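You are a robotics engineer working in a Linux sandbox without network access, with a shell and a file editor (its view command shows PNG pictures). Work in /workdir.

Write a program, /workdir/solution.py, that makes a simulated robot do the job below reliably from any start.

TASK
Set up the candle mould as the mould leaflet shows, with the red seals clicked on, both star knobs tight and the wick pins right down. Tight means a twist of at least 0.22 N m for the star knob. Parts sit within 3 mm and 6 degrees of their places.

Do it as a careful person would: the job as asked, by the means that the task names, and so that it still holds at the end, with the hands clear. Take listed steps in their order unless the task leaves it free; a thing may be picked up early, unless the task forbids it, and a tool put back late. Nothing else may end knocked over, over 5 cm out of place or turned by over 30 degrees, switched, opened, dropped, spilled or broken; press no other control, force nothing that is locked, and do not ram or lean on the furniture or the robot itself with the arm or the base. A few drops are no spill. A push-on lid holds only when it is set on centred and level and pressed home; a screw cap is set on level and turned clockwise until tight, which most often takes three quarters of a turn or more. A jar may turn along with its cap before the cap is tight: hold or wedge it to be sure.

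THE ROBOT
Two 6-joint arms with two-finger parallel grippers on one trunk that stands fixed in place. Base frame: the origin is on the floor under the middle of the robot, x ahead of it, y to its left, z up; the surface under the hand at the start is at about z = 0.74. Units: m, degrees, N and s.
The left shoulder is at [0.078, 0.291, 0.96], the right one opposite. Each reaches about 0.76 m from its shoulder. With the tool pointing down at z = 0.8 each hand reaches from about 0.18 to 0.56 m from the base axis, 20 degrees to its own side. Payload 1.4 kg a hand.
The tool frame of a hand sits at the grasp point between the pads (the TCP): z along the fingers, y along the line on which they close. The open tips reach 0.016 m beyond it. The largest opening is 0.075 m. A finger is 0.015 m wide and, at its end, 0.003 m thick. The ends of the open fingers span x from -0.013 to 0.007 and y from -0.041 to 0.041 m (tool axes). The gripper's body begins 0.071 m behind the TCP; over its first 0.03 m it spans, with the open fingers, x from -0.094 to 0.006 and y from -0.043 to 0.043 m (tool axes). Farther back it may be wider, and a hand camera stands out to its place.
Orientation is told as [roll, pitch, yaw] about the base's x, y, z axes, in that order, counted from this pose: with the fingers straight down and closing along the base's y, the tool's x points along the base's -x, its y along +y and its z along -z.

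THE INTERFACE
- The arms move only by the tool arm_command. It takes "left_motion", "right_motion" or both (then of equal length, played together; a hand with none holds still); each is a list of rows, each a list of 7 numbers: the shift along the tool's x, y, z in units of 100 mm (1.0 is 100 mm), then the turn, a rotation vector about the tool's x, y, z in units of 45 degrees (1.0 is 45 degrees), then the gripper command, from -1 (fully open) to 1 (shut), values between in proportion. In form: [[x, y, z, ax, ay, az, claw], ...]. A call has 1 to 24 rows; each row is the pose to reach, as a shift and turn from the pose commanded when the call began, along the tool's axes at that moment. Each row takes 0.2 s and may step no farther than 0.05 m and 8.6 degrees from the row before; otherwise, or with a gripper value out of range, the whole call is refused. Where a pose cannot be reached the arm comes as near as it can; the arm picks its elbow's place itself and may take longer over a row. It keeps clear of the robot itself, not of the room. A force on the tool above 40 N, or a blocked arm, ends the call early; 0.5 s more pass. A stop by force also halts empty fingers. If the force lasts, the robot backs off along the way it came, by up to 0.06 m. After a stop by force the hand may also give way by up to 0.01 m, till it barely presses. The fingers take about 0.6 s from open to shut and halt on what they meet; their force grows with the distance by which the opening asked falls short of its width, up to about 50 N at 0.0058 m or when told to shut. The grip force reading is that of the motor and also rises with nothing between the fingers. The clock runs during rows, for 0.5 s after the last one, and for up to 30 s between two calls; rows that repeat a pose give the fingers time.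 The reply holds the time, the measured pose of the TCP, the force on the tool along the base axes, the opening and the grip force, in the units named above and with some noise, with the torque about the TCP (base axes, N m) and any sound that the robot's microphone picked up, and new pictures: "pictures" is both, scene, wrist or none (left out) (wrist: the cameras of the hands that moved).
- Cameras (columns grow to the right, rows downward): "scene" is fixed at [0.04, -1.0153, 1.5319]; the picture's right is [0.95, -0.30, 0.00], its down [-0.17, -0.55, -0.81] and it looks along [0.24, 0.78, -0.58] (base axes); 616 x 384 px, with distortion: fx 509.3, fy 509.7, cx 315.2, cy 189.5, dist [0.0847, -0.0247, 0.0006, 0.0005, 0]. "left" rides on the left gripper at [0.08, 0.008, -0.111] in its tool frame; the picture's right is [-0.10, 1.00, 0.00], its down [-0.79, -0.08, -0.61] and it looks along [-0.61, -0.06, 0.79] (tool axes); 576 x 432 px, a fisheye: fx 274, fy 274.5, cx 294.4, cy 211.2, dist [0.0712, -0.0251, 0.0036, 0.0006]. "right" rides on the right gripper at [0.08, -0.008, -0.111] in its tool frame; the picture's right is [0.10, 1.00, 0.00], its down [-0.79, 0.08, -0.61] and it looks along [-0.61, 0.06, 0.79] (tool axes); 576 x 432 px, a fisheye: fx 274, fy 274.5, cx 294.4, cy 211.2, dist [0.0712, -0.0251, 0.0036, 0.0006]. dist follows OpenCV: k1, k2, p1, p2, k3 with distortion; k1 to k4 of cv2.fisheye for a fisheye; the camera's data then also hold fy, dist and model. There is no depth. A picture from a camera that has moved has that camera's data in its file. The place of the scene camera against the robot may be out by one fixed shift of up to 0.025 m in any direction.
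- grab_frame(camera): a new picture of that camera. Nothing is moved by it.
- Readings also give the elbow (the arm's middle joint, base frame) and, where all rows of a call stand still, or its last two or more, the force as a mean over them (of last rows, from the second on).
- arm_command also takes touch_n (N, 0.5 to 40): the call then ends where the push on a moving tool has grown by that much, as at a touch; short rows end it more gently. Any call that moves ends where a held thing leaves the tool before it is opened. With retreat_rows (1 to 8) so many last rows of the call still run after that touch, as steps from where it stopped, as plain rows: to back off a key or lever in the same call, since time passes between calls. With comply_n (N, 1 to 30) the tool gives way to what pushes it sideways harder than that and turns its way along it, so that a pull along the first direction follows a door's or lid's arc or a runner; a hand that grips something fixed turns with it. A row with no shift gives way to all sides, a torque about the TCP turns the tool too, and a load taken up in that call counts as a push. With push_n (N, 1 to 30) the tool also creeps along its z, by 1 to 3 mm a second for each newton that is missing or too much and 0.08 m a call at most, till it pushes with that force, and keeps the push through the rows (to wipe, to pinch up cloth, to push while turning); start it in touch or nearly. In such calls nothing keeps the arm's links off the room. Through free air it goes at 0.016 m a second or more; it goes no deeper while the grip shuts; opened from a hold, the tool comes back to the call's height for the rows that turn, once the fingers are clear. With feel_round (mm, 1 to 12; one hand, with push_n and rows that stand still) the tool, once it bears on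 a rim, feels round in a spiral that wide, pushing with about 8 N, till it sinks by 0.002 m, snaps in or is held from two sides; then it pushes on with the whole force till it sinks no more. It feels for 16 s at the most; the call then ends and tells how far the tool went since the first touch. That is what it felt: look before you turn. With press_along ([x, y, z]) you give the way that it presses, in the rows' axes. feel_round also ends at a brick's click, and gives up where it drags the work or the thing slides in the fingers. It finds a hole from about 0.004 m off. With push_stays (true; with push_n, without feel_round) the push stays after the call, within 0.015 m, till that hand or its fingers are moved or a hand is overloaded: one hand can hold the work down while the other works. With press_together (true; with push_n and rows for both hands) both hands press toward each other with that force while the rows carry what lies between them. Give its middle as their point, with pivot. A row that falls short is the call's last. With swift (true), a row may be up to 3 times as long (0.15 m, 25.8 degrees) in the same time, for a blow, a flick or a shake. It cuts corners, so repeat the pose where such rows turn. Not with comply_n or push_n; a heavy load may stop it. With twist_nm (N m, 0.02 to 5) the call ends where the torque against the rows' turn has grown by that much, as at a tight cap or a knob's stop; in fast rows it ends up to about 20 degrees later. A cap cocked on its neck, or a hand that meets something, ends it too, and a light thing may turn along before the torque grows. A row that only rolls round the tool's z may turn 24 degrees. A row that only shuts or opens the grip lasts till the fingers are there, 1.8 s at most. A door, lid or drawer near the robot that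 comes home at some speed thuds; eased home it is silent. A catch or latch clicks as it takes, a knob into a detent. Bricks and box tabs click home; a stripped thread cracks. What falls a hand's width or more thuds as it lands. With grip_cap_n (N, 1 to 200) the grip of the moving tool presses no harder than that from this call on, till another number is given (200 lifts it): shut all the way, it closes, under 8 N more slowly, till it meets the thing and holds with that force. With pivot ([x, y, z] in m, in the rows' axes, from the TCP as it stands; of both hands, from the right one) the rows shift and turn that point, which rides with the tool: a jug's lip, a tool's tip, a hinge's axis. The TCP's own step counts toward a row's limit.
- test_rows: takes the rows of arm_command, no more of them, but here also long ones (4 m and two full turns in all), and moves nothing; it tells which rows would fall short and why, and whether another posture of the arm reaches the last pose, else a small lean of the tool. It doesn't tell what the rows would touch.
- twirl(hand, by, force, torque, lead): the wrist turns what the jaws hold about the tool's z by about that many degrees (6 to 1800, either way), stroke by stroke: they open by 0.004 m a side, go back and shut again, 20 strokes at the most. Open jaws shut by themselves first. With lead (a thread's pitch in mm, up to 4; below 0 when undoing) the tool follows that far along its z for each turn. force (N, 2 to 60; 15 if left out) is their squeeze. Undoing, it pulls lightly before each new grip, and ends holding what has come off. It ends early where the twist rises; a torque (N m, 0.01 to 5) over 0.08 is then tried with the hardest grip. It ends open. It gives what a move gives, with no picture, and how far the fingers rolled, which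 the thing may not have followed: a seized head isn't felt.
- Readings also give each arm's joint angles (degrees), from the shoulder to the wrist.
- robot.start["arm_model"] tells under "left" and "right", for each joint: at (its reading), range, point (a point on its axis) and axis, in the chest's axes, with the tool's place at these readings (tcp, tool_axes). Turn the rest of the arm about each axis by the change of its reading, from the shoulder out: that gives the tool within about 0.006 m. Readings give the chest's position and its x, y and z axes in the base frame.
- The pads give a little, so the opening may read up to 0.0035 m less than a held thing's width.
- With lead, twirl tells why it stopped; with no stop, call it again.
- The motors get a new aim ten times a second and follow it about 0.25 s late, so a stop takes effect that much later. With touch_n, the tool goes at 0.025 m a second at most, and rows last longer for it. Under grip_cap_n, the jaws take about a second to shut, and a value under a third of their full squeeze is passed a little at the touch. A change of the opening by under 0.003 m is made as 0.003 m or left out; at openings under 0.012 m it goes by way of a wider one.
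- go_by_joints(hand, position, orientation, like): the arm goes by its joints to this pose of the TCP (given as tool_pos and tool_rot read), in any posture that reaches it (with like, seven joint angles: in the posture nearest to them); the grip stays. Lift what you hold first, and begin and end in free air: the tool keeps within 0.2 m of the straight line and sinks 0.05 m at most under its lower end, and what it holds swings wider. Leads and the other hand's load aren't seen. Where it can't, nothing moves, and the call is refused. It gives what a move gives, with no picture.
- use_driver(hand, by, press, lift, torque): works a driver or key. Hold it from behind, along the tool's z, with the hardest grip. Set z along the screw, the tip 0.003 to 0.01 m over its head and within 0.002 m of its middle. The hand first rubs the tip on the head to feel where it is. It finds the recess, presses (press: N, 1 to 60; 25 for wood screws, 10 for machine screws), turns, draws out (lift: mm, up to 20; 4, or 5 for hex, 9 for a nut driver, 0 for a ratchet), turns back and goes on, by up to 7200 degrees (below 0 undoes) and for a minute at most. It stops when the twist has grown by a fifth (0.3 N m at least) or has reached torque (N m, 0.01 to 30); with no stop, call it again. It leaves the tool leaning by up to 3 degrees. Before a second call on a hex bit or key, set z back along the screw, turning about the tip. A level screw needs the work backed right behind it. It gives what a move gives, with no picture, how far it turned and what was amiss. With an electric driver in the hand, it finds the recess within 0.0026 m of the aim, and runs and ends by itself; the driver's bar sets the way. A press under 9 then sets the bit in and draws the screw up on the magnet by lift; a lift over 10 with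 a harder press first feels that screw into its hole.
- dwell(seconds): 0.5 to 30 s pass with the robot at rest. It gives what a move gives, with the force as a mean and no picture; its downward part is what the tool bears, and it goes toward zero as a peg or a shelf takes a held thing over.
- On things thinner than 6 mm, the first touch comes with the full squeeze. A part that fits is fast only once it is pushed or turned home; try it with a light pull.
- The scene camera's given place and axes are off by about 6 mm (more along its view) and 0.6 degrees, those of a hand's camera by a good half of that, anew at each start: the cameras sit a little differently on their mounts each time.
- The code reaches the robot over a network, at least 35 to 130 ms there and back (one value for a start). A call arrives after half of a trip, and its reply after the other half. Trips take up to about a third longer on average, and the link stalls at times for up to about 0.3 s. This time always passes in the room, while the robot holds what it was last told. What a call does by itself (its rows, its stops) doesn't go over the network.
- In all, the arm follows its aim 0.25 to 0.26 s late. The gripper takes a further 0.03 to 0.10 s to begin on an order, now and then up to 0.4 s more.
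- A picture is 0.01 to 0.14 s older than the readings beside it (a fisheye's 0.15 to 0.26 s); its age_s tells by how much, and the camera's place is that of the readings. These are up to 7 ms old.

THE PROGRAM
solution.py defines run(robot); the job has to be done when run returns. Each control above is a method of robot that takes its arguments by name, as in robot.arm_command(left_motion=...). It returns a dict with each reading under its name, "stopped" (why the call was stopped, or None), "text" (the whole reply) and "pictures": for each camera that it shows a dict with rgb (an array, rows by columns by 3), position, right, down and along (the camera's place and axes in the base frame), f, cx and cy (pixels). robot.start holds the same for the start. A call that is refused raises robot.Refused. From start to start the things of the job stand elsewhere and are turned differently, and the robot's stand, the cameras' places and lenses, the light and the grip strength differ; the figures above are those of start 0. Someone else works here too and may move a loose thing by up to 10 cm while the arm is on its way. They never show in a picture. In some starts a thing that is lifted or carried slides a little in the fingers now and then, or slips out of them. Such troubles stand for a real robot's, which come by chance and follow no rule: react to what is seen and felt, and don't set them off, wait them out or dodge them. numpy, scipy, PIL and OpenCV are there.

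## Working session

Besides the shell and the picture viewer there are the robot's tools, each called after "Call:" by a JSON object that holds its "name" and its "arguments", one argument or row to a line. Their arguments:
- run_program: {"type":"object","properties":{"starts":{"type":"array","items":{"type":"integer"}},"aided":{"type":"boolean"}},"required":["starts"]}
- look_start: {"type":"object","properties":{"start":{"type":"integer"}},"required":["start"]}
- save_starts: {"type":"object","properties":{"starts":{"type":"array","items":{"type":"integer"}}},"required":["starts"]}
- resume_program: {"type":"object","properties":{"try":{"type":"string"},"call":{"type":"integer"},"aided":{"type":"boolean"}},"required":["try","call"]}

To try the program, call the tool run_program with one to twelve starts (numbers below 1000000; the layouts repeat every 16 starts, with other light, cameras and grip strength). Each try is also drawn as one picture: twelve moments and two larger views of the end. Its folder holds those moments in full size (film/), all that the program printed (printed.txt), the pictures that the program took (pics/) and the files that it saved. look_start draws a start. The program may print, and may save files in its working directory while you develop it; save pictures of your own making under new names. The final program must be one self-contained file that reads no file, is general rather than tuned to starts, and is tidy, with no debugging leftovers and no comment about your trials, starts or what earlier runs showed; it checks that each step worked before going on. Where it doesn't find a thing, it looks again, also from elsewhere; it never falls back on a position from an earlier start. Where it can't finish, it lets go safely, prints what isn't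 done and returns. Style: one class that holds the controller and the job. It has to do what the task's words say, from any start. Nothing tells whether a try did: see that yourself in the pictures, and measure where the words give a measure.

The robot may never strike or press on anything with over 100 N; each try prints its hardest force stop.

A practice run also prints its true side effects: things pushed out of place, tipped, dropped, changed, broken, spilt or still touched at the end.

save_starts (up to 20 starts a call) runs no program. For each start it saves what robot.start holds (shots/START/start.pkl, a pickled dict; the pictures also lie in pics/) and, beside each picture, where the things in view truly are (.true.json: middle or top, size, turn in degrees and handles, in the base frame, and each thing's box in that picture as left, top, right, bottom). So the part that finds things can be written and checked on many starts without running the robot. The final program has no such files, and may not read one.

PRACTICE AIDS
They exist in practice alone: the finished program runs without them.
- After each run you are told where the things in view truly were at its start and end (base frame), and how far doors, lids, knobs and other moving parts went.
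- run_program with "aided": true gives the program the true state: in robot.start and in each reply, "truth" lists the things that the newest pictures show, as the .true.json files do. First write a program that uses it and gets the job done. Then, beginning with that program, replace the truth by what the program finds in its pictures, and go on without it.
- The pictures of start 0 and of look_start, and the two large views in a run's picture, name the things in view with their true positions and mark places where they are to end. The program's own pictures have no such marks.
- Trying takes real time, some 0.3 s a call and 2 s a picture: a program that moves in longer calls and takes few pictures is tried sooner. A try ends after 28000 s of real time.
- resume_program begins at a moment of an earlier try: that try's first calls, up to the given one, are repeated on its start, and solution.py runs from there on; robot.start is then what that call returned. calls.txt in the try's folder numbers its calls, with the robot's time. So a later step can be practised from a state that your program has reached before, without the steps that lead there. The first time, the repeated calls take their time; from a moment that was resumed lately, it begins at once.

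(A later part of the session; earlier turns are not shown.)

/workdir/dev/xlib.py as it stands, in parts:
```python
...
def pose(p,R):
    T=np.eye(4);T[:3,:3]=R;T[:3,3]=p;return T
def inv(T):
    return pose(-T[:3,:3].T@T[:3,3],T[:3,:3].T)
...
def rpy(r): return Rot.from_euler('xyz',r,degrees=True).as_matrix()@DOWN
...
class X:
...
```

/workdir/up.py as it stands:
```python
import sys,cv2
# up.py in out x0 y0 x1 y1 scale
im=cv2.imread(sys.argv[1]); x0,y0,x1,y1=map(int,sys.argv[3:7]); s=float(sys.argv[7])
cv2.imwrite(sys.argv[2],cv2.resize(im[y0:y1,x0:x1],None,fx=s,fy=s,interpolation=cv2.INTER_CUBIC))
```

```bash
cd /workdir; ls runs/003_start0 runs/003_start0/pics | head -30; grep -n -v '^\(left_\|right_\|chest\|clock\)' runs/003_start0/printed.txt | cut -c1-260 | head -70; head -30 runs/003_start0/calls.txt | cut -c1-200
```

```text
runs/003_start0:
calls.txt
film
film.png
log.pkl
pics
printed.txt
solution.py

runs/003_start0/pics:
000_left.json
000_left.png
000_right.json
000_right.png
000_scene.json
000_scene.png
003_right.json
003_right.png
004_right.json
004_right.png
005_right.json
005_right.png
007_right.json
007_right.png
008_right.json
008_right.png
009_right.json
009_right.png
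010_right.json
010_right.png
20: left t 1.1 pos [0.2494 0.3    0.9806] err mm [-0.6  0.   0.6] rot [-0.   0.2  0.2] F [0.8, -0.8, 1.1] [0.03, 0.06, 0.01] w 0.0749 0.1 None
21: right t 2.0 pos [ 0.3288 -0.0757  0.9506] err mm [-1.2 -0.7  0.6] rot [0.1 0.2 0.1] F [-1.9, -1.6, -0.7] [0.0, 0.0, 0.03] w 0.0749 0.0 None
22:taken dict_keys(['stopped', 'text', 'taken', 'truth', 'pictures'])
23: right t 3.5 pos [ 0.3998 -0.0745  0.9213] err mm [-0.2  0.5  1.3] rot [ 0.4 -0.2 -0.4] F [-2.2, -1.0, -1.8] [0.02, 0.0, -0.04] w 0.0749 0.2 None
24: right t 5.0 pos [ 0.4328 -0.0753  0.9203] err mm [-2.2 -0.3  0.3] rot [ 0.2  0.7 -0.3] F [2.0, 1.9, 0.6] [-0.03, 0.04, -0.02] w 0.0749 0.0 None
25: right t 6.6 pos [ 0.4342 -0.0752  0.8983] err mm [-0.8 -0.2 -1.7] rot [ 0.   0.4 -0.4] F [1.3, 0.8, 0.9] [-0.01, -0.01, -0.02] w 0.0749 0.1 None
26: right t 8.0 pos [ 0.3977 -0.0764  0.8671] err mm [-2.3 -1.4 -2.9] rot [-0.2  0.4  0.2] F [1.8, 1.4, -1.0] [0.0, 0.03, 0.02] w 0.0749 0.0 None
27: right t 9.3 pos [ 0.3601 -0.0744  0.8315] err mm [0.1 0.6 1.5] rot [-0.1 -0.5  0.2] F [-0.6, -0.1, 1.2] [-0.01, 0.0, 0.02] w 0.0749 0.1 None
28: right t 10.7 pos [ 0.4361 -0.0742  0.8188] err mm [ 1.1  0.8 -1.2] rot [ 0.2 -0.3 -0.3] F [-1.1, -0.6, 0.6] [0.01, -0.01, -0.03] w 0.0749 0.0 None
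29: right t 12.3 pos [ 0.4355 -0.0737  0.9196] err mm [ 0.5  1.3 -0.4] rot [-0.1 -0.  -0. ] F [0.5, 0.4, -1.0] [0.0, -0.01, -0.01] w 0.0749 0.1 None
30: right t 13.9 pos [ 0.4344 -0.1643  0.9209] err mm [-0.6  0.7  0.9] rot [-0.2  0.4 -0.4] F [2.0, 1.0, 0.5] [-0.03, -0.01, -0.05] w 0.0749 0.2 None
31: right t 15.8 pos [ 0.4348 -0.1664  0.8992] err mm [-0.2 -1.4 -0.8] rot [-0.4  0.3 -0.2] F [2.4, 1.5, -0.5] [-0.04, 0.02, -0.03] w 0.0749 0.0 None
32: right t 18.0 pos [ 0.4334 -0.13    0.9199] err mm [-1.6  0.  -0.1] rot [ 0.4 -0.  -0.2] F [-2.1, -1.3, -0.8] [0.04, -0.02, -0.01] w 0.0749 0.1 None
33: right t 20.0 pos [ 0.435  -0.129   0.9206] err mm [0.  1.  0.6] rot [ 0.7  0.1 -0.4] F [-2.0, -1.4, -0.7] [0.05, -0.02, -0.01] w 0.0749 0.0 None
34: right t 21.6 pos [ 0.4348 -0.1996  0.9207] err mm [-0.2  0.4  0.7] rot [-0.3  0.2 -0.1] F [2.8, 0.0, 0.0] [-0.01, 0.0, -0.04] w 0.0749 0.1 None
35: right t 25.1 pos [ 0.4294 -0.2542  0.9005] err mm [-0.6  0.8  0.5] rot [ 0.1 -0.1  0.3] F [1.0, 0.3, 0.5] [0.01, 0.01, 0.03] w 0.0749 0.0 None
36: right t 26.9 pos [ 0.4104 -0.3781  0.8309] err mm [ 0.4 -2.1  0.9] rot [-0.2 -0.4 -0.4] F [-0.6, -0.5, 0.0] [0.01, 0.0, 0.0] w 0.0749 0.0 None
37: right t 28.3 pos [ 0.4123 -0.3781  0.7828] err mm [ 2.3 -2.1  2.8] rot [-0.1 -0.2 -0.3] F [-0.3, 0.3, 1.3] [0.02, 0.04, 0.03] w 0.0749 0.1 None
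38: right t 30.3 pos [ 0.409  -0.3764  0.7786] err mm [-1.  -0.4 -1.4] rot [-0.2  0.6 -0.1] F [1.2, -0.9, -0.9] [0.01, 0.01, -0.01] w 0.0749 0.1 None
39: right t 32.2 pos [ 0.4774 -0.2674  0.9022] err mm [-2.6  2.6  2.2] rot [ 0.  -0.3  0.3] F [-2.3, 0.1, -0.1] [0.0, -0.01, 0.05] w 0.0749 0.0 None
40: right t 34.4 pos [ 0.3403 -0.1806  0.8605] err mm [ 0.3 -0.6  0.5] rot [-0.2 -0.6  0.2] F [0.3, -0.2, 1.1] [-0.02, -0.05, 0.0] w 0.0749 0.0 None
41: right t 35.8 pos [ 0.3307 -0.1777  0.823 ] err mm [10.7  2.3 23. ] rot [ 0.5 -2.   0.2] F [-3.1, -1.5, 5.2] [0.14, -0.55, -0.06] w 0.0749 0.1 stopped in row 4 (right hand): the force on the tool passed its limit at 60 N (the readings are from after the sto
61:right joints allow a turn about the tool's z of: [80.0, -170.0]
64:stops so far: 1, the hardest at 60 N
65:stopped in row 4 (right hand): the force on the tool passed its limit at 60 N (the readings are from after the stop); the commanded pose is now the measured one
66: right t 37.6 pos [ 0.3704 -0.1961  0.8822] err mm [10.4  3.9 22.2] rot [ 0.7 -1.8 -0.2] F [0.1, 0.8, -0.7] [0.01, -0.01, 0.01] w 0.0749 0.0 None
67:ax0 1 right t 38.4 pos [ 0.3704 -0.1961  0.8823] err mm [ 9.4  3.9 22.3] rot [ 0.7 -1.8 -0.2] F [0.2, 0.1, -0.9] [0.02, 0.01, -0.04] w 0.0749 0.1 None
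68:ax0 1 right t 39.1 pos [ 0.371  -0.1961  0.883 ] err mm [ 9.   3.9 23. ] rot [ 0.8 -1.9 -0.2] F [-0.2, 0.3, 0.2] [0.05, -0.03, -0.01] w 0.0749 0.0 None
69:ax0 1 right t 39.9 pos [ 0.3712 -0.197   0.8827] err mm [ 8.2  3.  22.7] rot [ 0.7 -1.9 -0.3] F [-0.2, 0.1, 0.1] [0.03, 0.01, -0.01] w 0.0749 0.1 None
70:ax0 1 right t 40.7 pos [ 0.3728 -0.197   0.8836] err mm [ 8.8  3.  23.6] rot [ 0.8 -2.  -0.2] F [-2.6, -0.9, -0.5] [0.04, 0.0, -0.01] w 0.0749 0.0 None
71:ax0 1 right t 41.4 pos [ 0.3731 -0.197   0.8832] err mm [ 8.1  3.  23.2] rot [ 0.7 -2.  -0.3] F [-1.4, -0.3, -1.0] [0.02, 0.0, 0.01] w 0.0749 0.0 None
72:ax0 1 right t 42.2 pos [ 0.3745 -0.197   0.8839] err mm [ 8.5  3.  23.9] rot [ 0.8 -2.1 -0.2] F [-2.0, -0.5, -0.1] [0.02, -0.03, 0.01] w 0.0749 0.0 None
73:ax0 -1 right t 43.0 pos [ 0.3746 -0.197   0.8839] err mm [ 9.6  3.  23.9] rot [ 0.8 -2.1 -0.2] F [-1.5, -0.2, -0.8] [0.0, -0.01, -0.02] w 0.0749 0.1 None
74:ax0 -1 right t 43.7 pos [ 0.3735 -0.1963  0.8836] err mm [ 9.5  3.7 23.6] rot [ 0.8 -2.  -0. ] F [1.6, 0.5, -1.4] [0.01, 0.01, 0.01] w 0.0749 0.1 None
75:ax0 -1 right t 44.5 pos [ 0.3726 -0.1967  0.8832] err mm [ 9.6  3.3 23.2] rot [ 0.7 -1.9 -0.2] F [1.4, 0.8, -0.6] [0.02, -0.03, 0.0] w 0.0749 0.0 None
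76:ax0 -1 right t 45.3 pos [ 0.3718 -0.1972  0.8839] err mm [ 9.8  2.8 23.9] rot [ 0.7 -1.9 -0.2] F [0.9, 0.5, 0.0] [0.0, -0.05, -0.01] w 0.0749 0.0 None
77:ax0 -1 right t 46.0 pos [ 0.3692 -0.1976  0.8827] err mm [ 8.2  2.4 22.7] rot [ 0.6 -1.7 -0.1] F [0.6, 0.9, -0.9] [0.01, 0.03, -0.01] w 0.0749 0.0 None
78:ax0 -1 right t 46.8 pos [ 0.3687 -0.1978  0.8831] err mm [ 8.7  2.2 23.1] rot [ 0.6 -1.7 -0.1] F [2.2, 0.3, 0.5] [0.0, 0.05, 0.0] w 0.0749 0.0 None
79:ax1 1 right t 47.6 pos [ 0.3683 -0.1969  0.883 ] err mm [ 8.3  2.1 23. ] rot [ 0.6 -1.7  0. ] F [1.0, 1.0, -0.3] [0.01, 0.0, -0.01] w 0.0749 0.0 None
80:ax1 1 right t 48.3 pos [ 0.3681 -0.1964  0.883 ] err mm [ 8.1  1.6 23. ] rot [ 0.6 -1.7  0.1] F [0.8, -0.6, 0.1] [0.01, 0.02, 0.03] w 0.0749 0.0 None
81:ax1 1 right t 49.1 pos [ 0.3692 -0.1954  0.8839] err mm [ 9.2  1.6 23.9] rot [ 0.7 -1.9  0.2] F [-1.8, -0.8, 0.3] [0.0, -0.02, 0.03] w 0.0749 0.1 None
82:ax1 1 right t 49.9 pos [ 0.3689 -0.1949  0.8837] err mm [ 8.9  1.1 23.7] rot [ 0.7 -1.8  0.2] F [-0.2, -0.4, 1.1] [-0.02, 0.01, 0.03] w 0.0749 0.1 None
83:ax1 1 right t 50.6 pos [ 0.3687 -0.1935  0.8836] err mm [ 8.7  1.5 23.6] rot [ 0.7 -1.9  0.2] F [-0.8, -0.8, 0.1] [0.02, 0.02, 0.02] w 0.0749 0.1 None
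84:ax1 1 right t 51.4 pos [ 0.3689 -0.1919  0.8841] err mm [ 8.9  2.1 24.1] rot [ 0.7 -1.9  0.2] F [-0.8, -1.2, -0.7] [0.04, 0.02, 0.01] w 0.0749 0.0 None
85:ax1 -1 right t 52.1 pos [ 0.3689 -0.1921  0.8842] err mm [ 8.9  2.9 24.2] rot [ 0.7 -1.9  0.2] F [0.0, 0.2, -0.1] [0.01, -0.01, 0.0] w 0.0749 0.1 None
86:ax1 -1 right t 52.9 pos [ 0.369  -0.1936  0.8838] err mm [ 9.   2.4 23.8] rot [ 0.7 -1.9  0. ] F [1.6, 0.0, 0.0] [0.02, -0.03, -0.01] w 0.0749 0.1 None
87:ax1 -1 right t 53.7 pos [ 0.3677 -0.1952  0.8839] err mm [ 7.7  1.8 23.9] rot [ 0.7 -1.8 -0.1] F [3.0, 1.3, -0.4] [-0.01, -0.01, -0.02] w 0.0749 0.0 None
88:ax1 -1 right t 54.4 pos [ 0.3656 -0.1963  0.8826] err mm [ 5.6  1.7 22.6] rot [ 0.6 -1.5 -0.2] F [1.9, 1.0, 0.3] [0.01, -0.02, 0.01] w 0.0749 0.1 None
89:ax1 -1 right t 55.2 pos [ 0.3658 -0.1968  0.8826] err mm [ 5.8  2.2 22.6] rot [ 0.6 -1.5 -0.2] F [-0.4, 0.2, -0.4] [0.01, 0.01, -0.04] w 0.0749 0.1 None
90:ax1 -1 right t 56.0 pos [ 0.3662 -0.1977  0.8826] err mm [ 6.2  2.3 22.6] rot [ 0.6 -1.5 -0.2] F [-0.5, 0.2, -0.7] [0.01, 0.01, -0.02] w 0.0749 0.0 None
91:ax2 1 right t 56.7 pos [ 0.3677 -0.1974  0.8839] err mm [ 7.7  2.6 22.9] rot [ 0.6 -1.8 -0.3] F [0.0, -0.2, -0.7] [-0.02, 0.02, -0.02] w 0.0749 0.0 None
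92:ax2 1 right t 57.5 pos [ 0.3677 -0.197   0.8846] err mm [ 7.7  3.  22.6] rot [ 0.7 -1.8 -0.2] F [-1.9, 0.0, -0.8] [-0.02, 0.01, -0.02] w 0.0749 0.1 None
93:ax2 1 right t 58.3 pos [ 0.3677 -0.1971  0.8852] err mm [ 7.7  2.9 22.2] rot [ 0.6 -1.8 -0.2] F [-0.4, 0.1, -1.6] [0.03, 0.05, -0.04] w 0.0749 0.1 None
94:ax2 1 right t 59.0 pos [ 0.3672 -0.1973  0.8871] err mm [ 7.2  2.7 23.1] rot [ 0.7 -1.8 -0.2] F [0.1, -0.3, -1.2] [0.0, 0.0, -0.04] w 0.0749 0.0 None
95:ax2 1 right t 59.8 pos [ 0.3684 -0.1966  0.8883] err mm [ 8.4  3.4 23.3] rot [ 0.7 -1.9 -0.2] F [-0.8, -0.5, -0.2] [0.03, -0.03, 0.01] w 0.0749 0.1 None
96:ax2 1 right t 60.5 pos [ 0.3693 -0.1968  0.8893] err mm [ 9.3  3.2 23.3] rot [ 0.7 -2.  -0.2] F [-0.8, 0.7, -0.6] [0.03, -0.01, -0.02] w 0.0749 0.1 None
97:ax2 -1 right t 61.3 pos [ 0.3692 -0.1968  0.8889] err mm [ 9.2  3.2 23.9] rot [ 0.7 -2.  -0.2] F [-0.2, 0.4, 0.2] [-0.03, -0.01, -0.02] w 0.0749 0.1 None
98:ax2 -1 right t 62.1 pos [ 0.3687 -0.197   0.888 ] err mm [ 8.7  3.  24. ] rot [ 0.7 -1.9 -0.2] F [0.6, 1.2, 0.8] [0.03, -0.02, 0.01] w 0.0749 0.0 None
99:ax2 -1 right t 62.8 pos [ 0.3677 -0.1973  0.8864] err mm [ 7.7  2.7 23.4] rot [ 0.6 -1.7 -0.2] F [0.4, -0.5, 0.1] [-0.02, -0.02, -0.03] w 0.0749 0.1 None
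100:ax2 -1 right t 63.6 pos [ 0.3677 -0.1971  0.8862] err mm [ 7.7  2.9 24.2] rot [ 0.6 -1.7 -0.2] F [0.4, 0.3, 0.5] [0.02, 0.01, 0.01] w 0.0749 0.0 None
101:ax2 -1 right t 64.4 pos [ 0.3674 -0.1978  0.8852] err mm [ 7.4  2.2 24.2] rot [ 0.6 -1.7 -0.2] F [-0.8, -0.3, 0.7] [0.01, 0.01, -0.03] w 0.0749 0.0 None
102:ax2 -1 right t 65.1 pos [ 0.3675 -0.1975  0.8839] err mm [ 7.5  2.5 23.9] rot [ 0.6 -1.7 -0.2] F [-0.3, 0.1, 0.9] [-0.03, 0.01, 0.0] w 0.0749 0.1 None
103: right t 66.9 pos [ 0.3366 -0.0995  0.9711] err mm [ 6.6  0.5 21.1] rot [ 0.4 -2.2  0.4] F [-0.9, -0.4, -0.6] [0.01, -0.01, 0.03] w 0.0749 0.0 None
104: left t 69.3 pos [0.2908 0.0687 0.8797] err mm [ 0.8  2.7 -0.3] rot [ 0.3 -0.1 -0.2] F [-0.9, 0.4, 0.5] [0.01, -0.01, -0.01] w 0.0749 0.2 None
105: left t 70.8 pos [0.2705 0.0686 0.8005] err mm [0.5 2.6 0.5] rot [ 0.1 -0.2 -0.2] F [-0.1, 0.2, 1.4] [0.03, -0.01, 0.03] w 0.0749 0.2 None
106: left t 72.2 pos [0.2825 0.0671 0.8001] err mm [-7.5  1.1  0.1] rot [-1.5 11.  -0.2] F [0.8, -1.5, -0.2] [-0.05, 0.0, -0.02] w 0.0749 0.1 None
107: left t 74.4 pos [0.3794 0.0779 0.8257] err mm [  2.4   1.9 -14.3] rot [-1.4 10.   0.4] F [-1.4, 0.8, -0.1] [-0.01, -0.01, 0.0] w 0.0749 0.1 None
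108: left t 75.7 pos [0.3704 0.0743 0.7875] err mm [-6.6 -1.7  2.5] rot [-3.4 10.4  0.4] F [2.0, 9.0, 24.2] [-1.77, -1.41, 0.62] w 0.0742 0.0 None
109: left t 77.7 pos [0.3666 0.0753 0.7699] err mm [-10.4  -0.7 -15.1] rot [-1.8 10.8  0.4] F [1.9, -0.9, -1.8] [-0.01, 0.01, 0.02] w 0.0749 0.0 None
110: left t 79.5 pos [0.4633 0.0776 0.8902] err mm [ 13.3   1.6 -29.8] rot [-1.7  9.9  0.5] F [-2.9, 0.8, -0.3] [0.05, -0.02, 0.02] w 0.0749 0.2 None
1 1.1 s go_by_joints
2 2.0 s go_by_joints
3 2.1 s grab_frame
4 3.5 s arm_command
5 5.0 s arm_command
6 6.6 s arm_command
7 8.0 s arm_command
8 9.3 s arm_command
9 10.7 s arm_command
10 12.3 s arm_command
11 13.9 s arm_command
12 15.8 s arm_command
13 18.0 s arm_command
14 20.0 s arm_command
15 21.6 s arm_command
16 25.1 s arm_command
17 26.9 s arm_command
18 28.3 s arm_command
19 30.3 s arm_command
20 32.2 s arm_command
21 34.4 s arm_command
22 35.8 s arm_command
23 37.6 s arm_command
24 38.4 s arm_command
25 39.1 s arm_command
26 39.9 s arm_command
27 40.7 s arm_command
28 41.4 s arm_command
29 42.2 s arm_command
30 43.0 s arm_command
```

```bash
cd /workdir; cat > mont.py <<'E'
import sys,cv2,numpy as np,os
# mont.py out cols scale files...
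out,cols,s=sys.argv[1],int(sys.argv[2]),float(sys.argv[3])
ims=[]
for f in sys.argv[4:]:
    i=cv2.imread(f); i=cv2.resize(i,(int(576*s),int(432*s)),interpolation=cv2.INTER_AREA if s<1 else cv2.INTER_CUBIC)
    cv2.putText(i,os.path.basename(f)[:-4],(5,15),0,.5,(255,255,0),1); ims.append(i)
while len(ims)%cols: ims.append(np.zeros_like(ims[0]))
cv2.imwrite(out,np.vstack([np.hstack(ims[r:r+cols]) for r in range(0,len(ims),cols)]))
E
cd runs/003_start0/pics; ls *.png | tr '\n' ' '; python3 ../../../mont.py ../../../v/a.png 3 1 00[5789]_right.png 01[0-4]_right.png;  python3 ../../../mont.py ../../../v/b.png 3 1 01[5-9]_right.png 02[0-1]_right.png 07*_right.png 07*scene.png; python3 ../../../mont.py ../../../v/c.png 3 1 06[2-9]_left.png 070_left.png
```

```text
000_left.png 000_right.png 000_scene.png 003_right.png 004_right.png 005_right.png 007_right.png 008_right.png 009_right.png 010_right.png 012_right.png 013_right.png 014_right.png 016_right.png 017_right.png 018_right.png 020_right.png 021_right.png 023_right.png 024_right.png 025_right.png 027_right.png 028_right.png 073_left.png 074_left.png 076_left.png 077_left.png 078_left.png 079_left.png 081_left.png 082_left.png 083_left.png 085_left.png 086_scene.png 087_right.png [ WARN:0@0.039] global loadsave.cpp:275 findDecoder imread_('07*_right.png'): can't open/read file: check file path/integrity
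Traceback (most recent call last):
  File "/workdir/runs/003_start0/pics/../../../mont.py", line 6, in <module>
    i=cv2.imread(f); i=cv2.resize(i,(int(576*s),int(432*s)),interpolation=cv2.INTER_AREA if s<1 else cv2.INTER_CUBIC)
                       ~~~~~~~~~~^^^^^^^^^^^^^^^^^^^^^^^^^^^^^^^^^^^^^^^^^^^^^^^^^^^^^^^^^^^^^^^^^^^^^^^^^^^^^^^^^^^^
cv2.error: OpenCV(4.12.0) /io/opencv/modules/imgproc/src/resize.cpp:4208: error: (-215:Assertion failed) !ssize.empty() in function 'resize'

[ WARN:0@0.006] global loadsave.cpp:275 findDecoder imread_('06[2-9]_left.png'): can't open/read file: check file path/integrity
Traceback (most recent call last):
  File "/workdir/runs/003_start0/pics/../../../mont.py", line 6, in <module>
    i=cv2.imread(f); i=cv2.resize(i,(int(576*s),int(432*s)),interpolation=cv2.INTER_AREA if s<1 else cv2.INTER_CUBIC)
                       ~~~~~~~~~~^^^^^^^^^^^^^^^^^^^^^^^^^^^^^^^^^^^^^^^^^^^^^^^^^^^^^^^^^^^^^^^^^^^^^^^^^^^^^^^^^^^^
cv2.error: OpenCV(4.12.0) /io/opencv/modules/imgproc/src/resize.cpp:4208: error: (-215:Assertion failed) !ssize.empty() in function 'resize'
```

View /workdir/v/a.png

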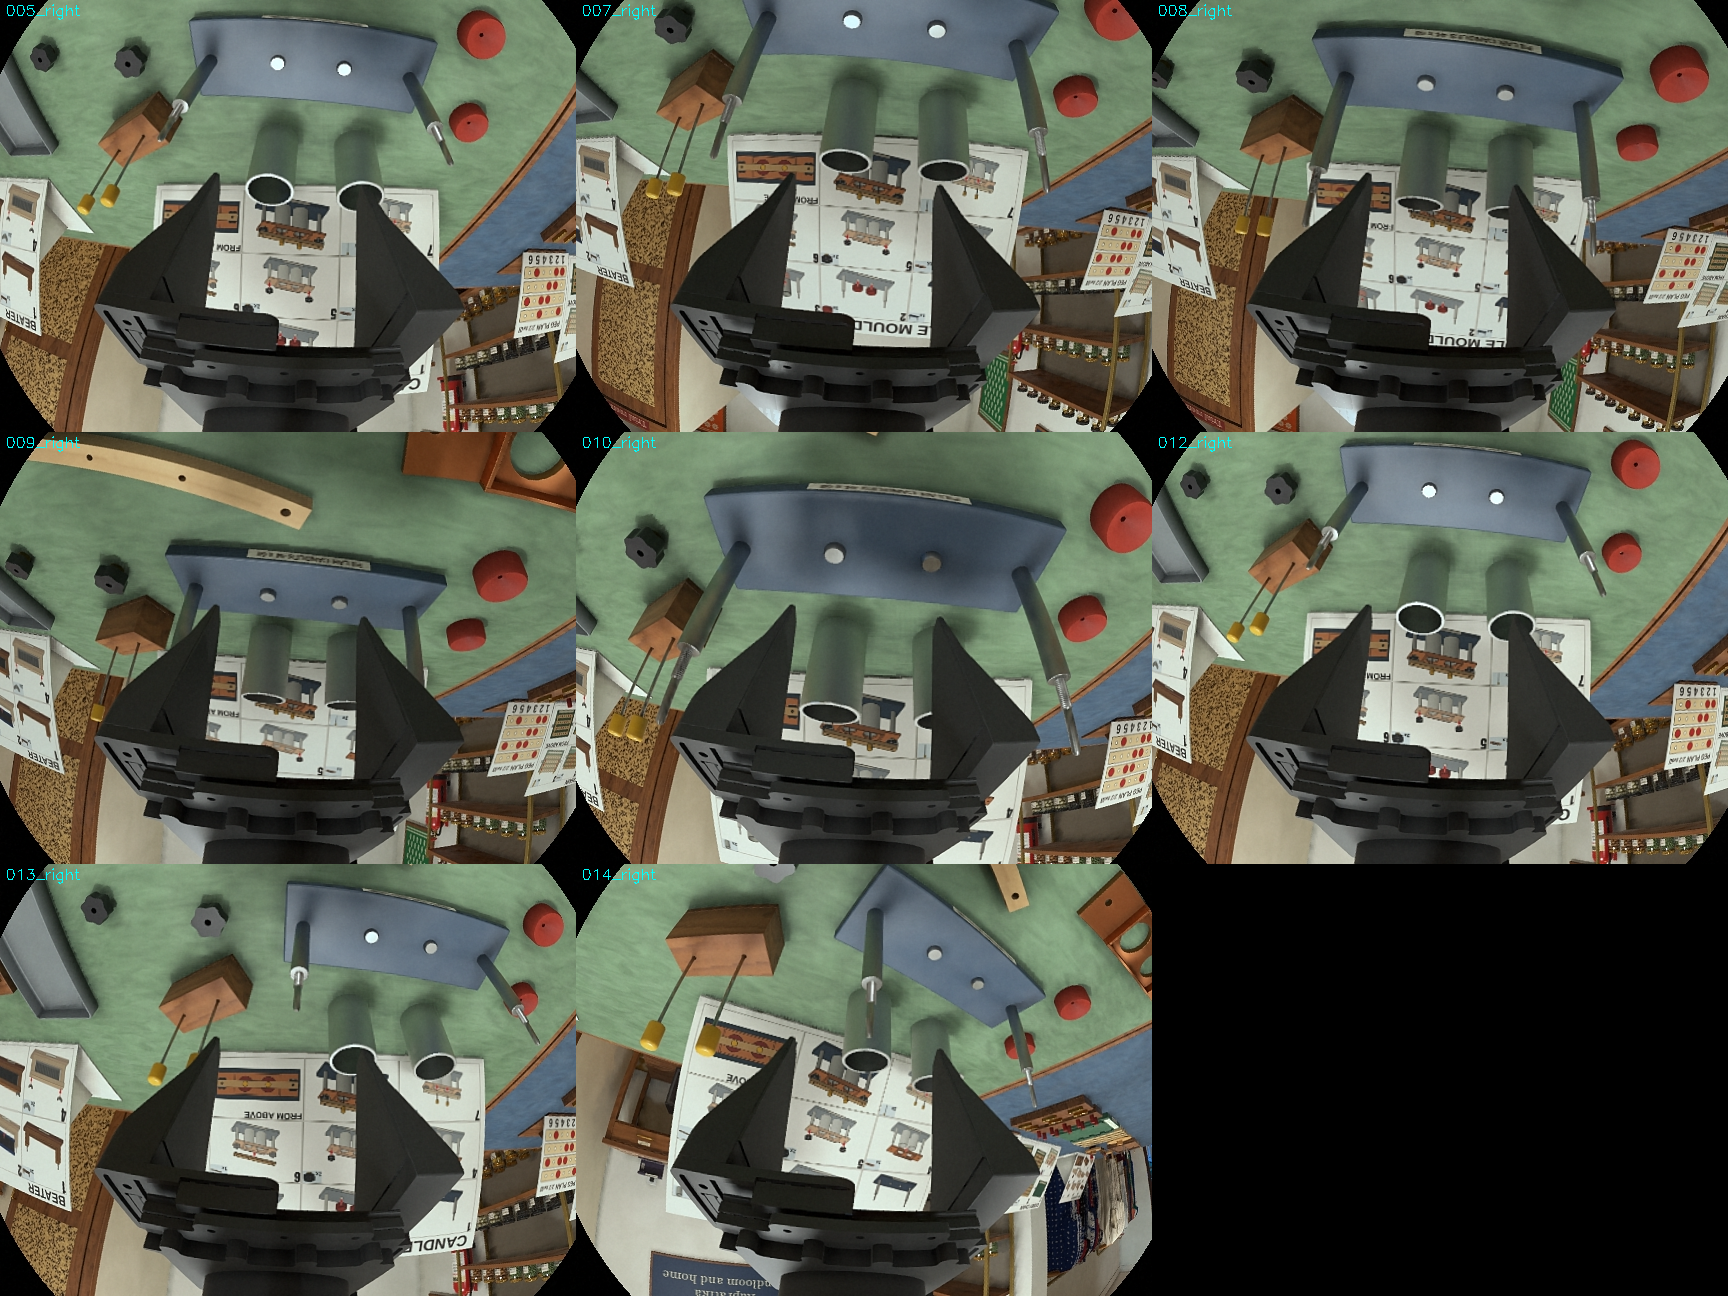

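View /workdir/v/b.png

```text
The path /workdir/v/b.png does not exist. Please provide a valid path.
```

View /workdir/v/c.png

```text
The path /workdir/v/c.png does not exist. Please provide a valid path.
```

```bash
cd /workdir/runs/003_start0/pics; python3 ../../../mont.py ../../../v/b.png 3 1 01[678]_right.png 02[345]_right.png 07[34]_left.png 085_left.png; cd /workdir; python3 up.py runs/003_start0/pics/086_scene.png v/c.png 200 0 480 240 4
```

```text
(no output)
```

View /workdir/v/b.png

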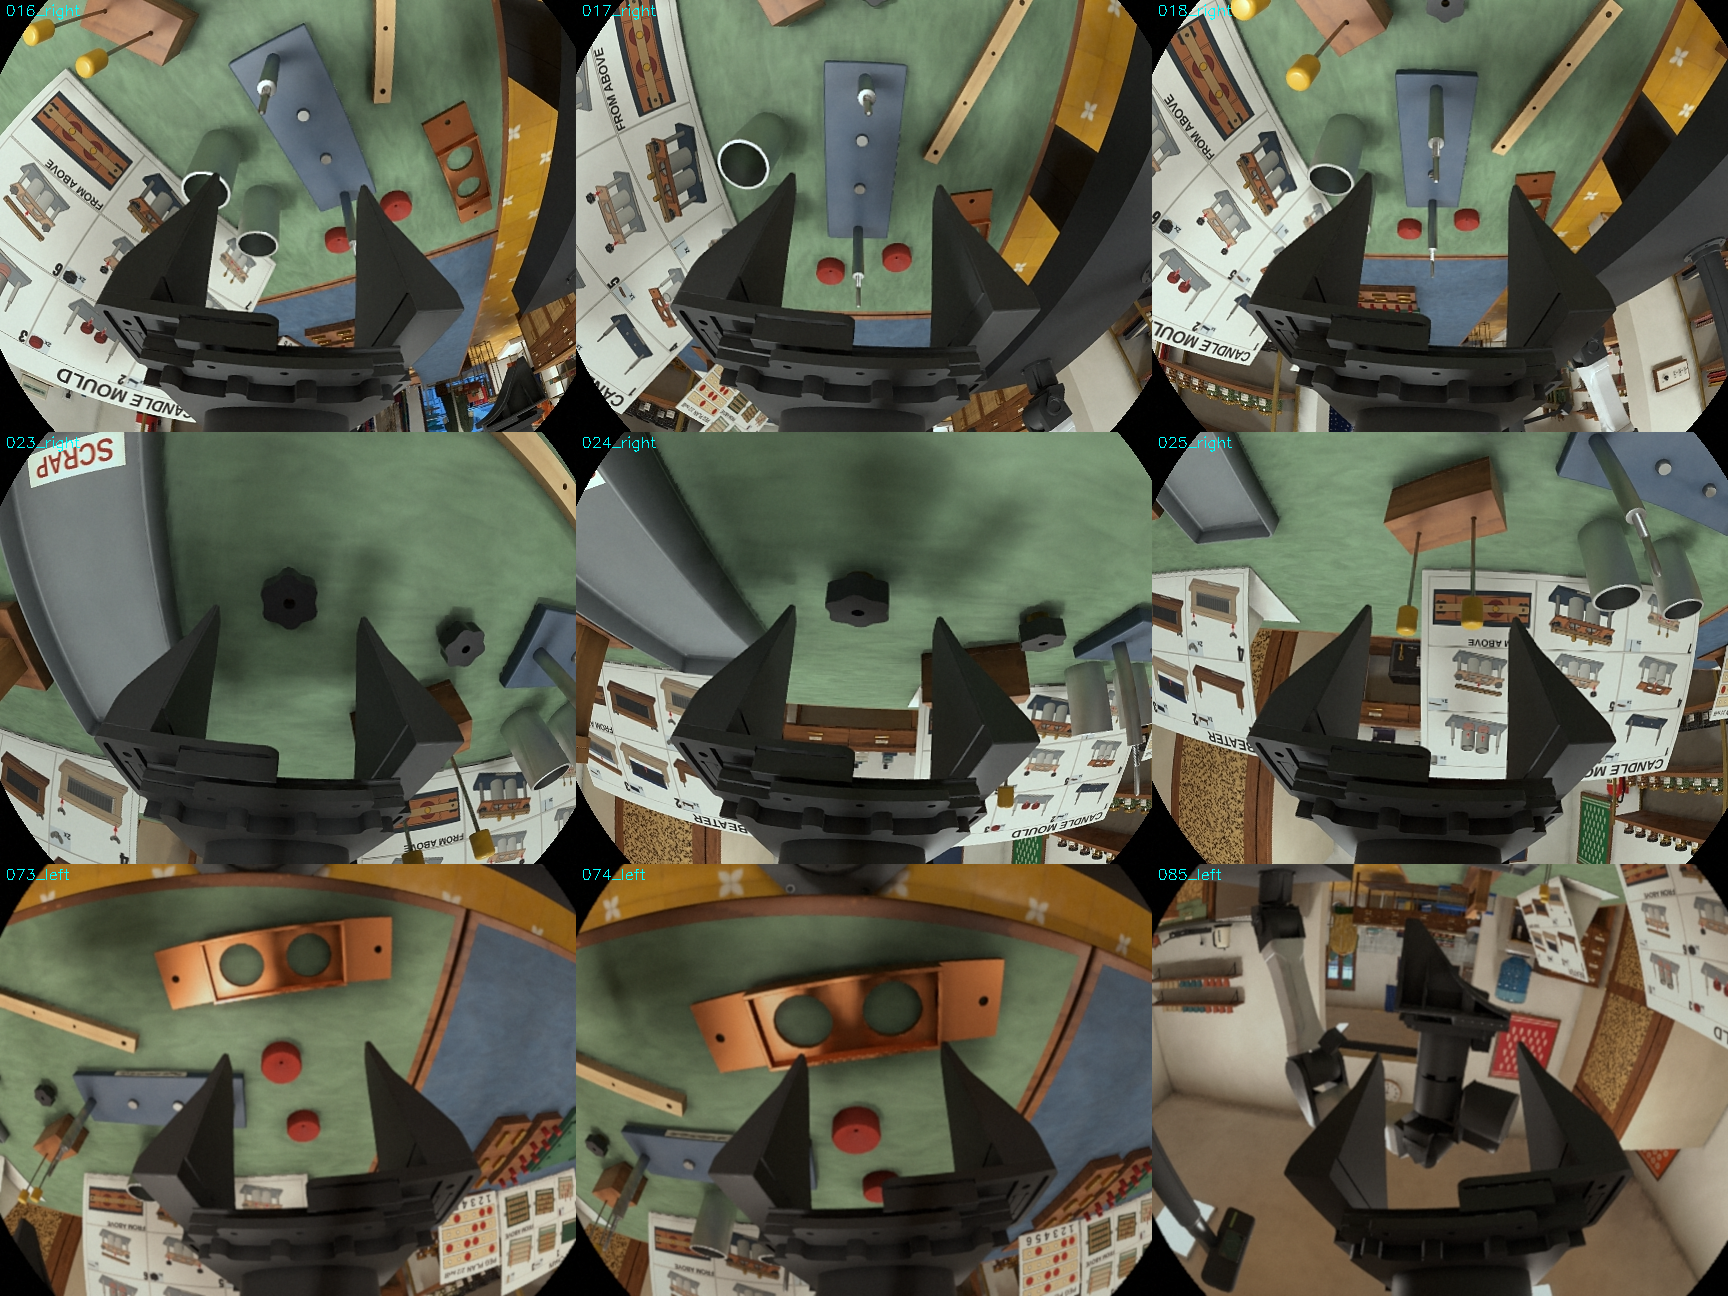

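View /workdir/v/c.png

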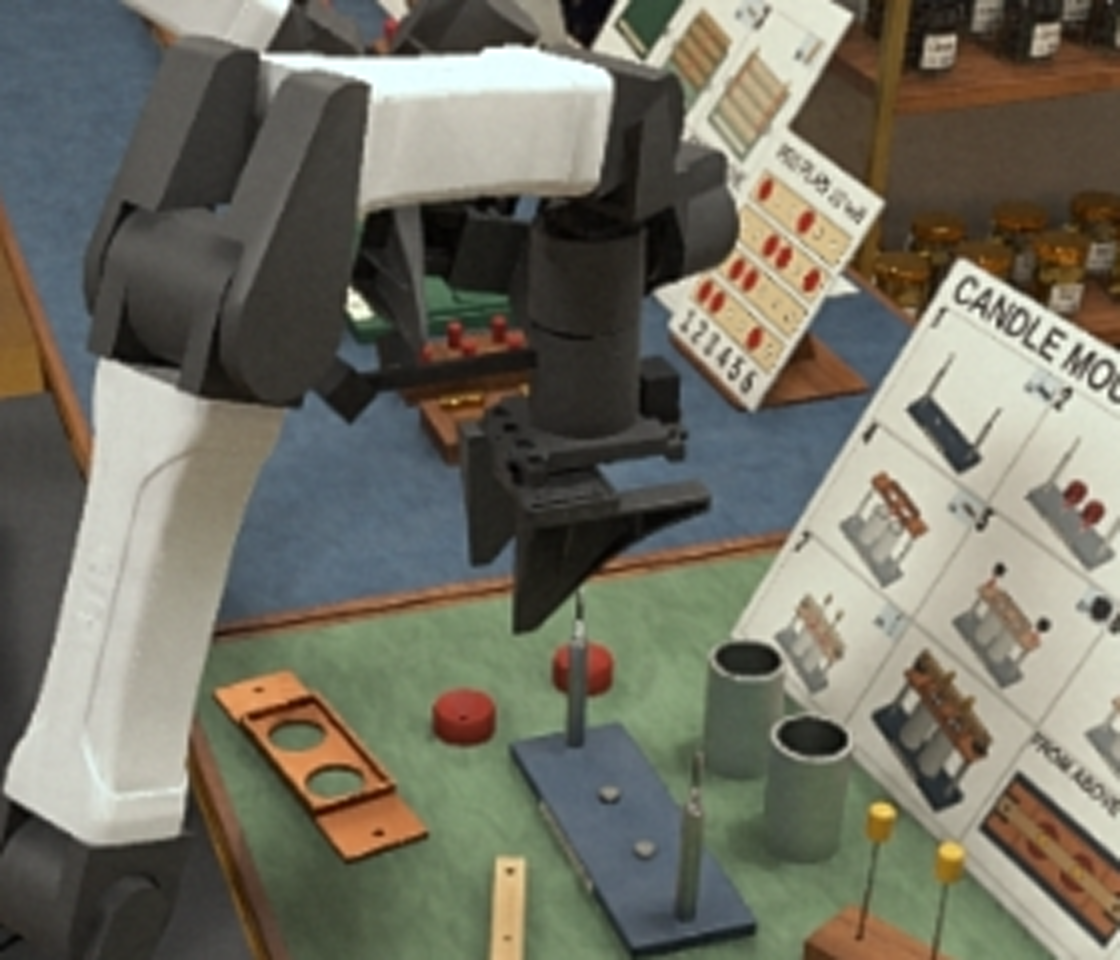

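```bash
cd /workdir; cat > dev/g0.py <<'E'
import sys;sys.path.insert(0,'dev')
from xlib import *
class Cam:
    def __init__(s,p):
        s.p=p;s.rgb=p['rgb'];R=np.array([p['right'],p['down'],p['along']]).T
        u,_,v=np.linalg.svd(R);s.T=pose(p['position'],u@v);s.k=np.array(p['dist']);s.f=np.array([p['f'],p['fy']]);s.c=np.array([p['cx'],p['cy']])
    def proj(s,X):
        r=np.hypot(X[...,0],X[...,1])+1e-12;th=np.arctan2(r,X[...,2]);t2=th*th;k=s.k
        d=th*(1+t2*(k[0]+t2*(k[1]+t2*(k[2]+t2*k[3]))))
        return X[...,:2]*(d/r)[...,None]*s.f+s.c
    def ray(s,uv):
        m=(np.asarray(uv,float)-s.c)/s.f;d=np.linalg.norm(m,axis=-1)+1e-12;th=d.copy();k=s.k
        for _ in range(8):
            t2=th*th;th=d/(1+t2*(k[0]+t2*(k[1]+t2*(k[2]+t2*k[3]))))
        return np.concatenate([m*(np.sin(th)/d)[...,None],np.cos(th)[...,None]],-1)
def tr(T,P): return np.asarray(P)@T[:3,:3].T+T[:3,3]
def views(path):
    L=pickle.load(open(path,'rb'));V=[];last=None
    for n,k,o in L:
        if 'left_tool_pos' in o: last=o
        for c,p in (o.get('pictures') or {}).items():
            if c!='scene':
                v=Cam(p);v.h=c;v.o=last;v.tool=pose(last[c+'_tool_pos'],rpy(last[c+'_tool_rot']));v.q=np.array(last[c+'_joint angles']);v.truth=o.get('truth');V.append(v)
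    return V
E
python3 - <<'E'
import sys;sys.path.insert(0,'dev')
from g0 import *
V=views('runs/003_start0/log.pkl')
for i,v in enumerate(V):
    if i in(0,1,2,5,25): 
        M=inv(v.tool)@v.T;print(i,v.h,M[:3,3],M[:3,:3].T.ravel())
B=pose([.435,-.075,.74],np.eye(3))
pts=[[sx*.04,sy*.11,.01] for sx in(-1,1) for sy in(-1,1)]+[[0,y,.014] for y in(-.03,.03)]+[[0,y,.133] for y in(-.09,.09)]
ims=[]
for i in [2,3,4,6,8,11,13,14,22]:
    v=V[i];im=cv2.cvtColor(v.rgb,cv2.COLOR_RGB2BGR)
    for u in v.proj(tr(inv(v.T)@B,pts)): cv2.circle(im,tuple(np.round(u).astype(int)),3,(255,0,255),1)
    cv2.putText(im,str(i),(5,15),0,.5,(255,255,0));ims.append(im[:330])
cv2.imwrite('v/a.png',np.vstack([np.hstack(ims[r:r+3]) for r in(0,3,6)]))
E
python3 up.py runs/003_start0/pics/010_right.png v/b.png 0 30 576 340 3
```

```text
0 right [ 0.079  -0.0073 -0.1112] [ 0.0977  0.9952  0.0005 -0.7864  0.0775 -0.6128 -0.6099  0.0595  0.7902]
1 left [ 0.0798  0.0079 -0.11  ] [-0.0981  0.9952  0.001  -0.7867 -0.0769 -0.6125 -0.6095 -0.0608  0.7905]
2 right [ 0.0796 -0.0075 -0.111 ] [ 0.098   0.9952  0.     -0.7864  0.0774 -0.6129 -0.6099  0.0601  0.7902]
5 right [ 0.0795 -0.0072 -0.1104] [ 0.0977  0.9952 -0.0005 -0.7866  0.0769 -0.6127 -0.6097  0.0602  0.7903]
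25 left [ 0.0798  0.0078 -0.1099] [-0.0978  0.9952  0.0007 -0.7861 -0.0768 -0.6133 -0.6103 -0.0605  0.7898]
```

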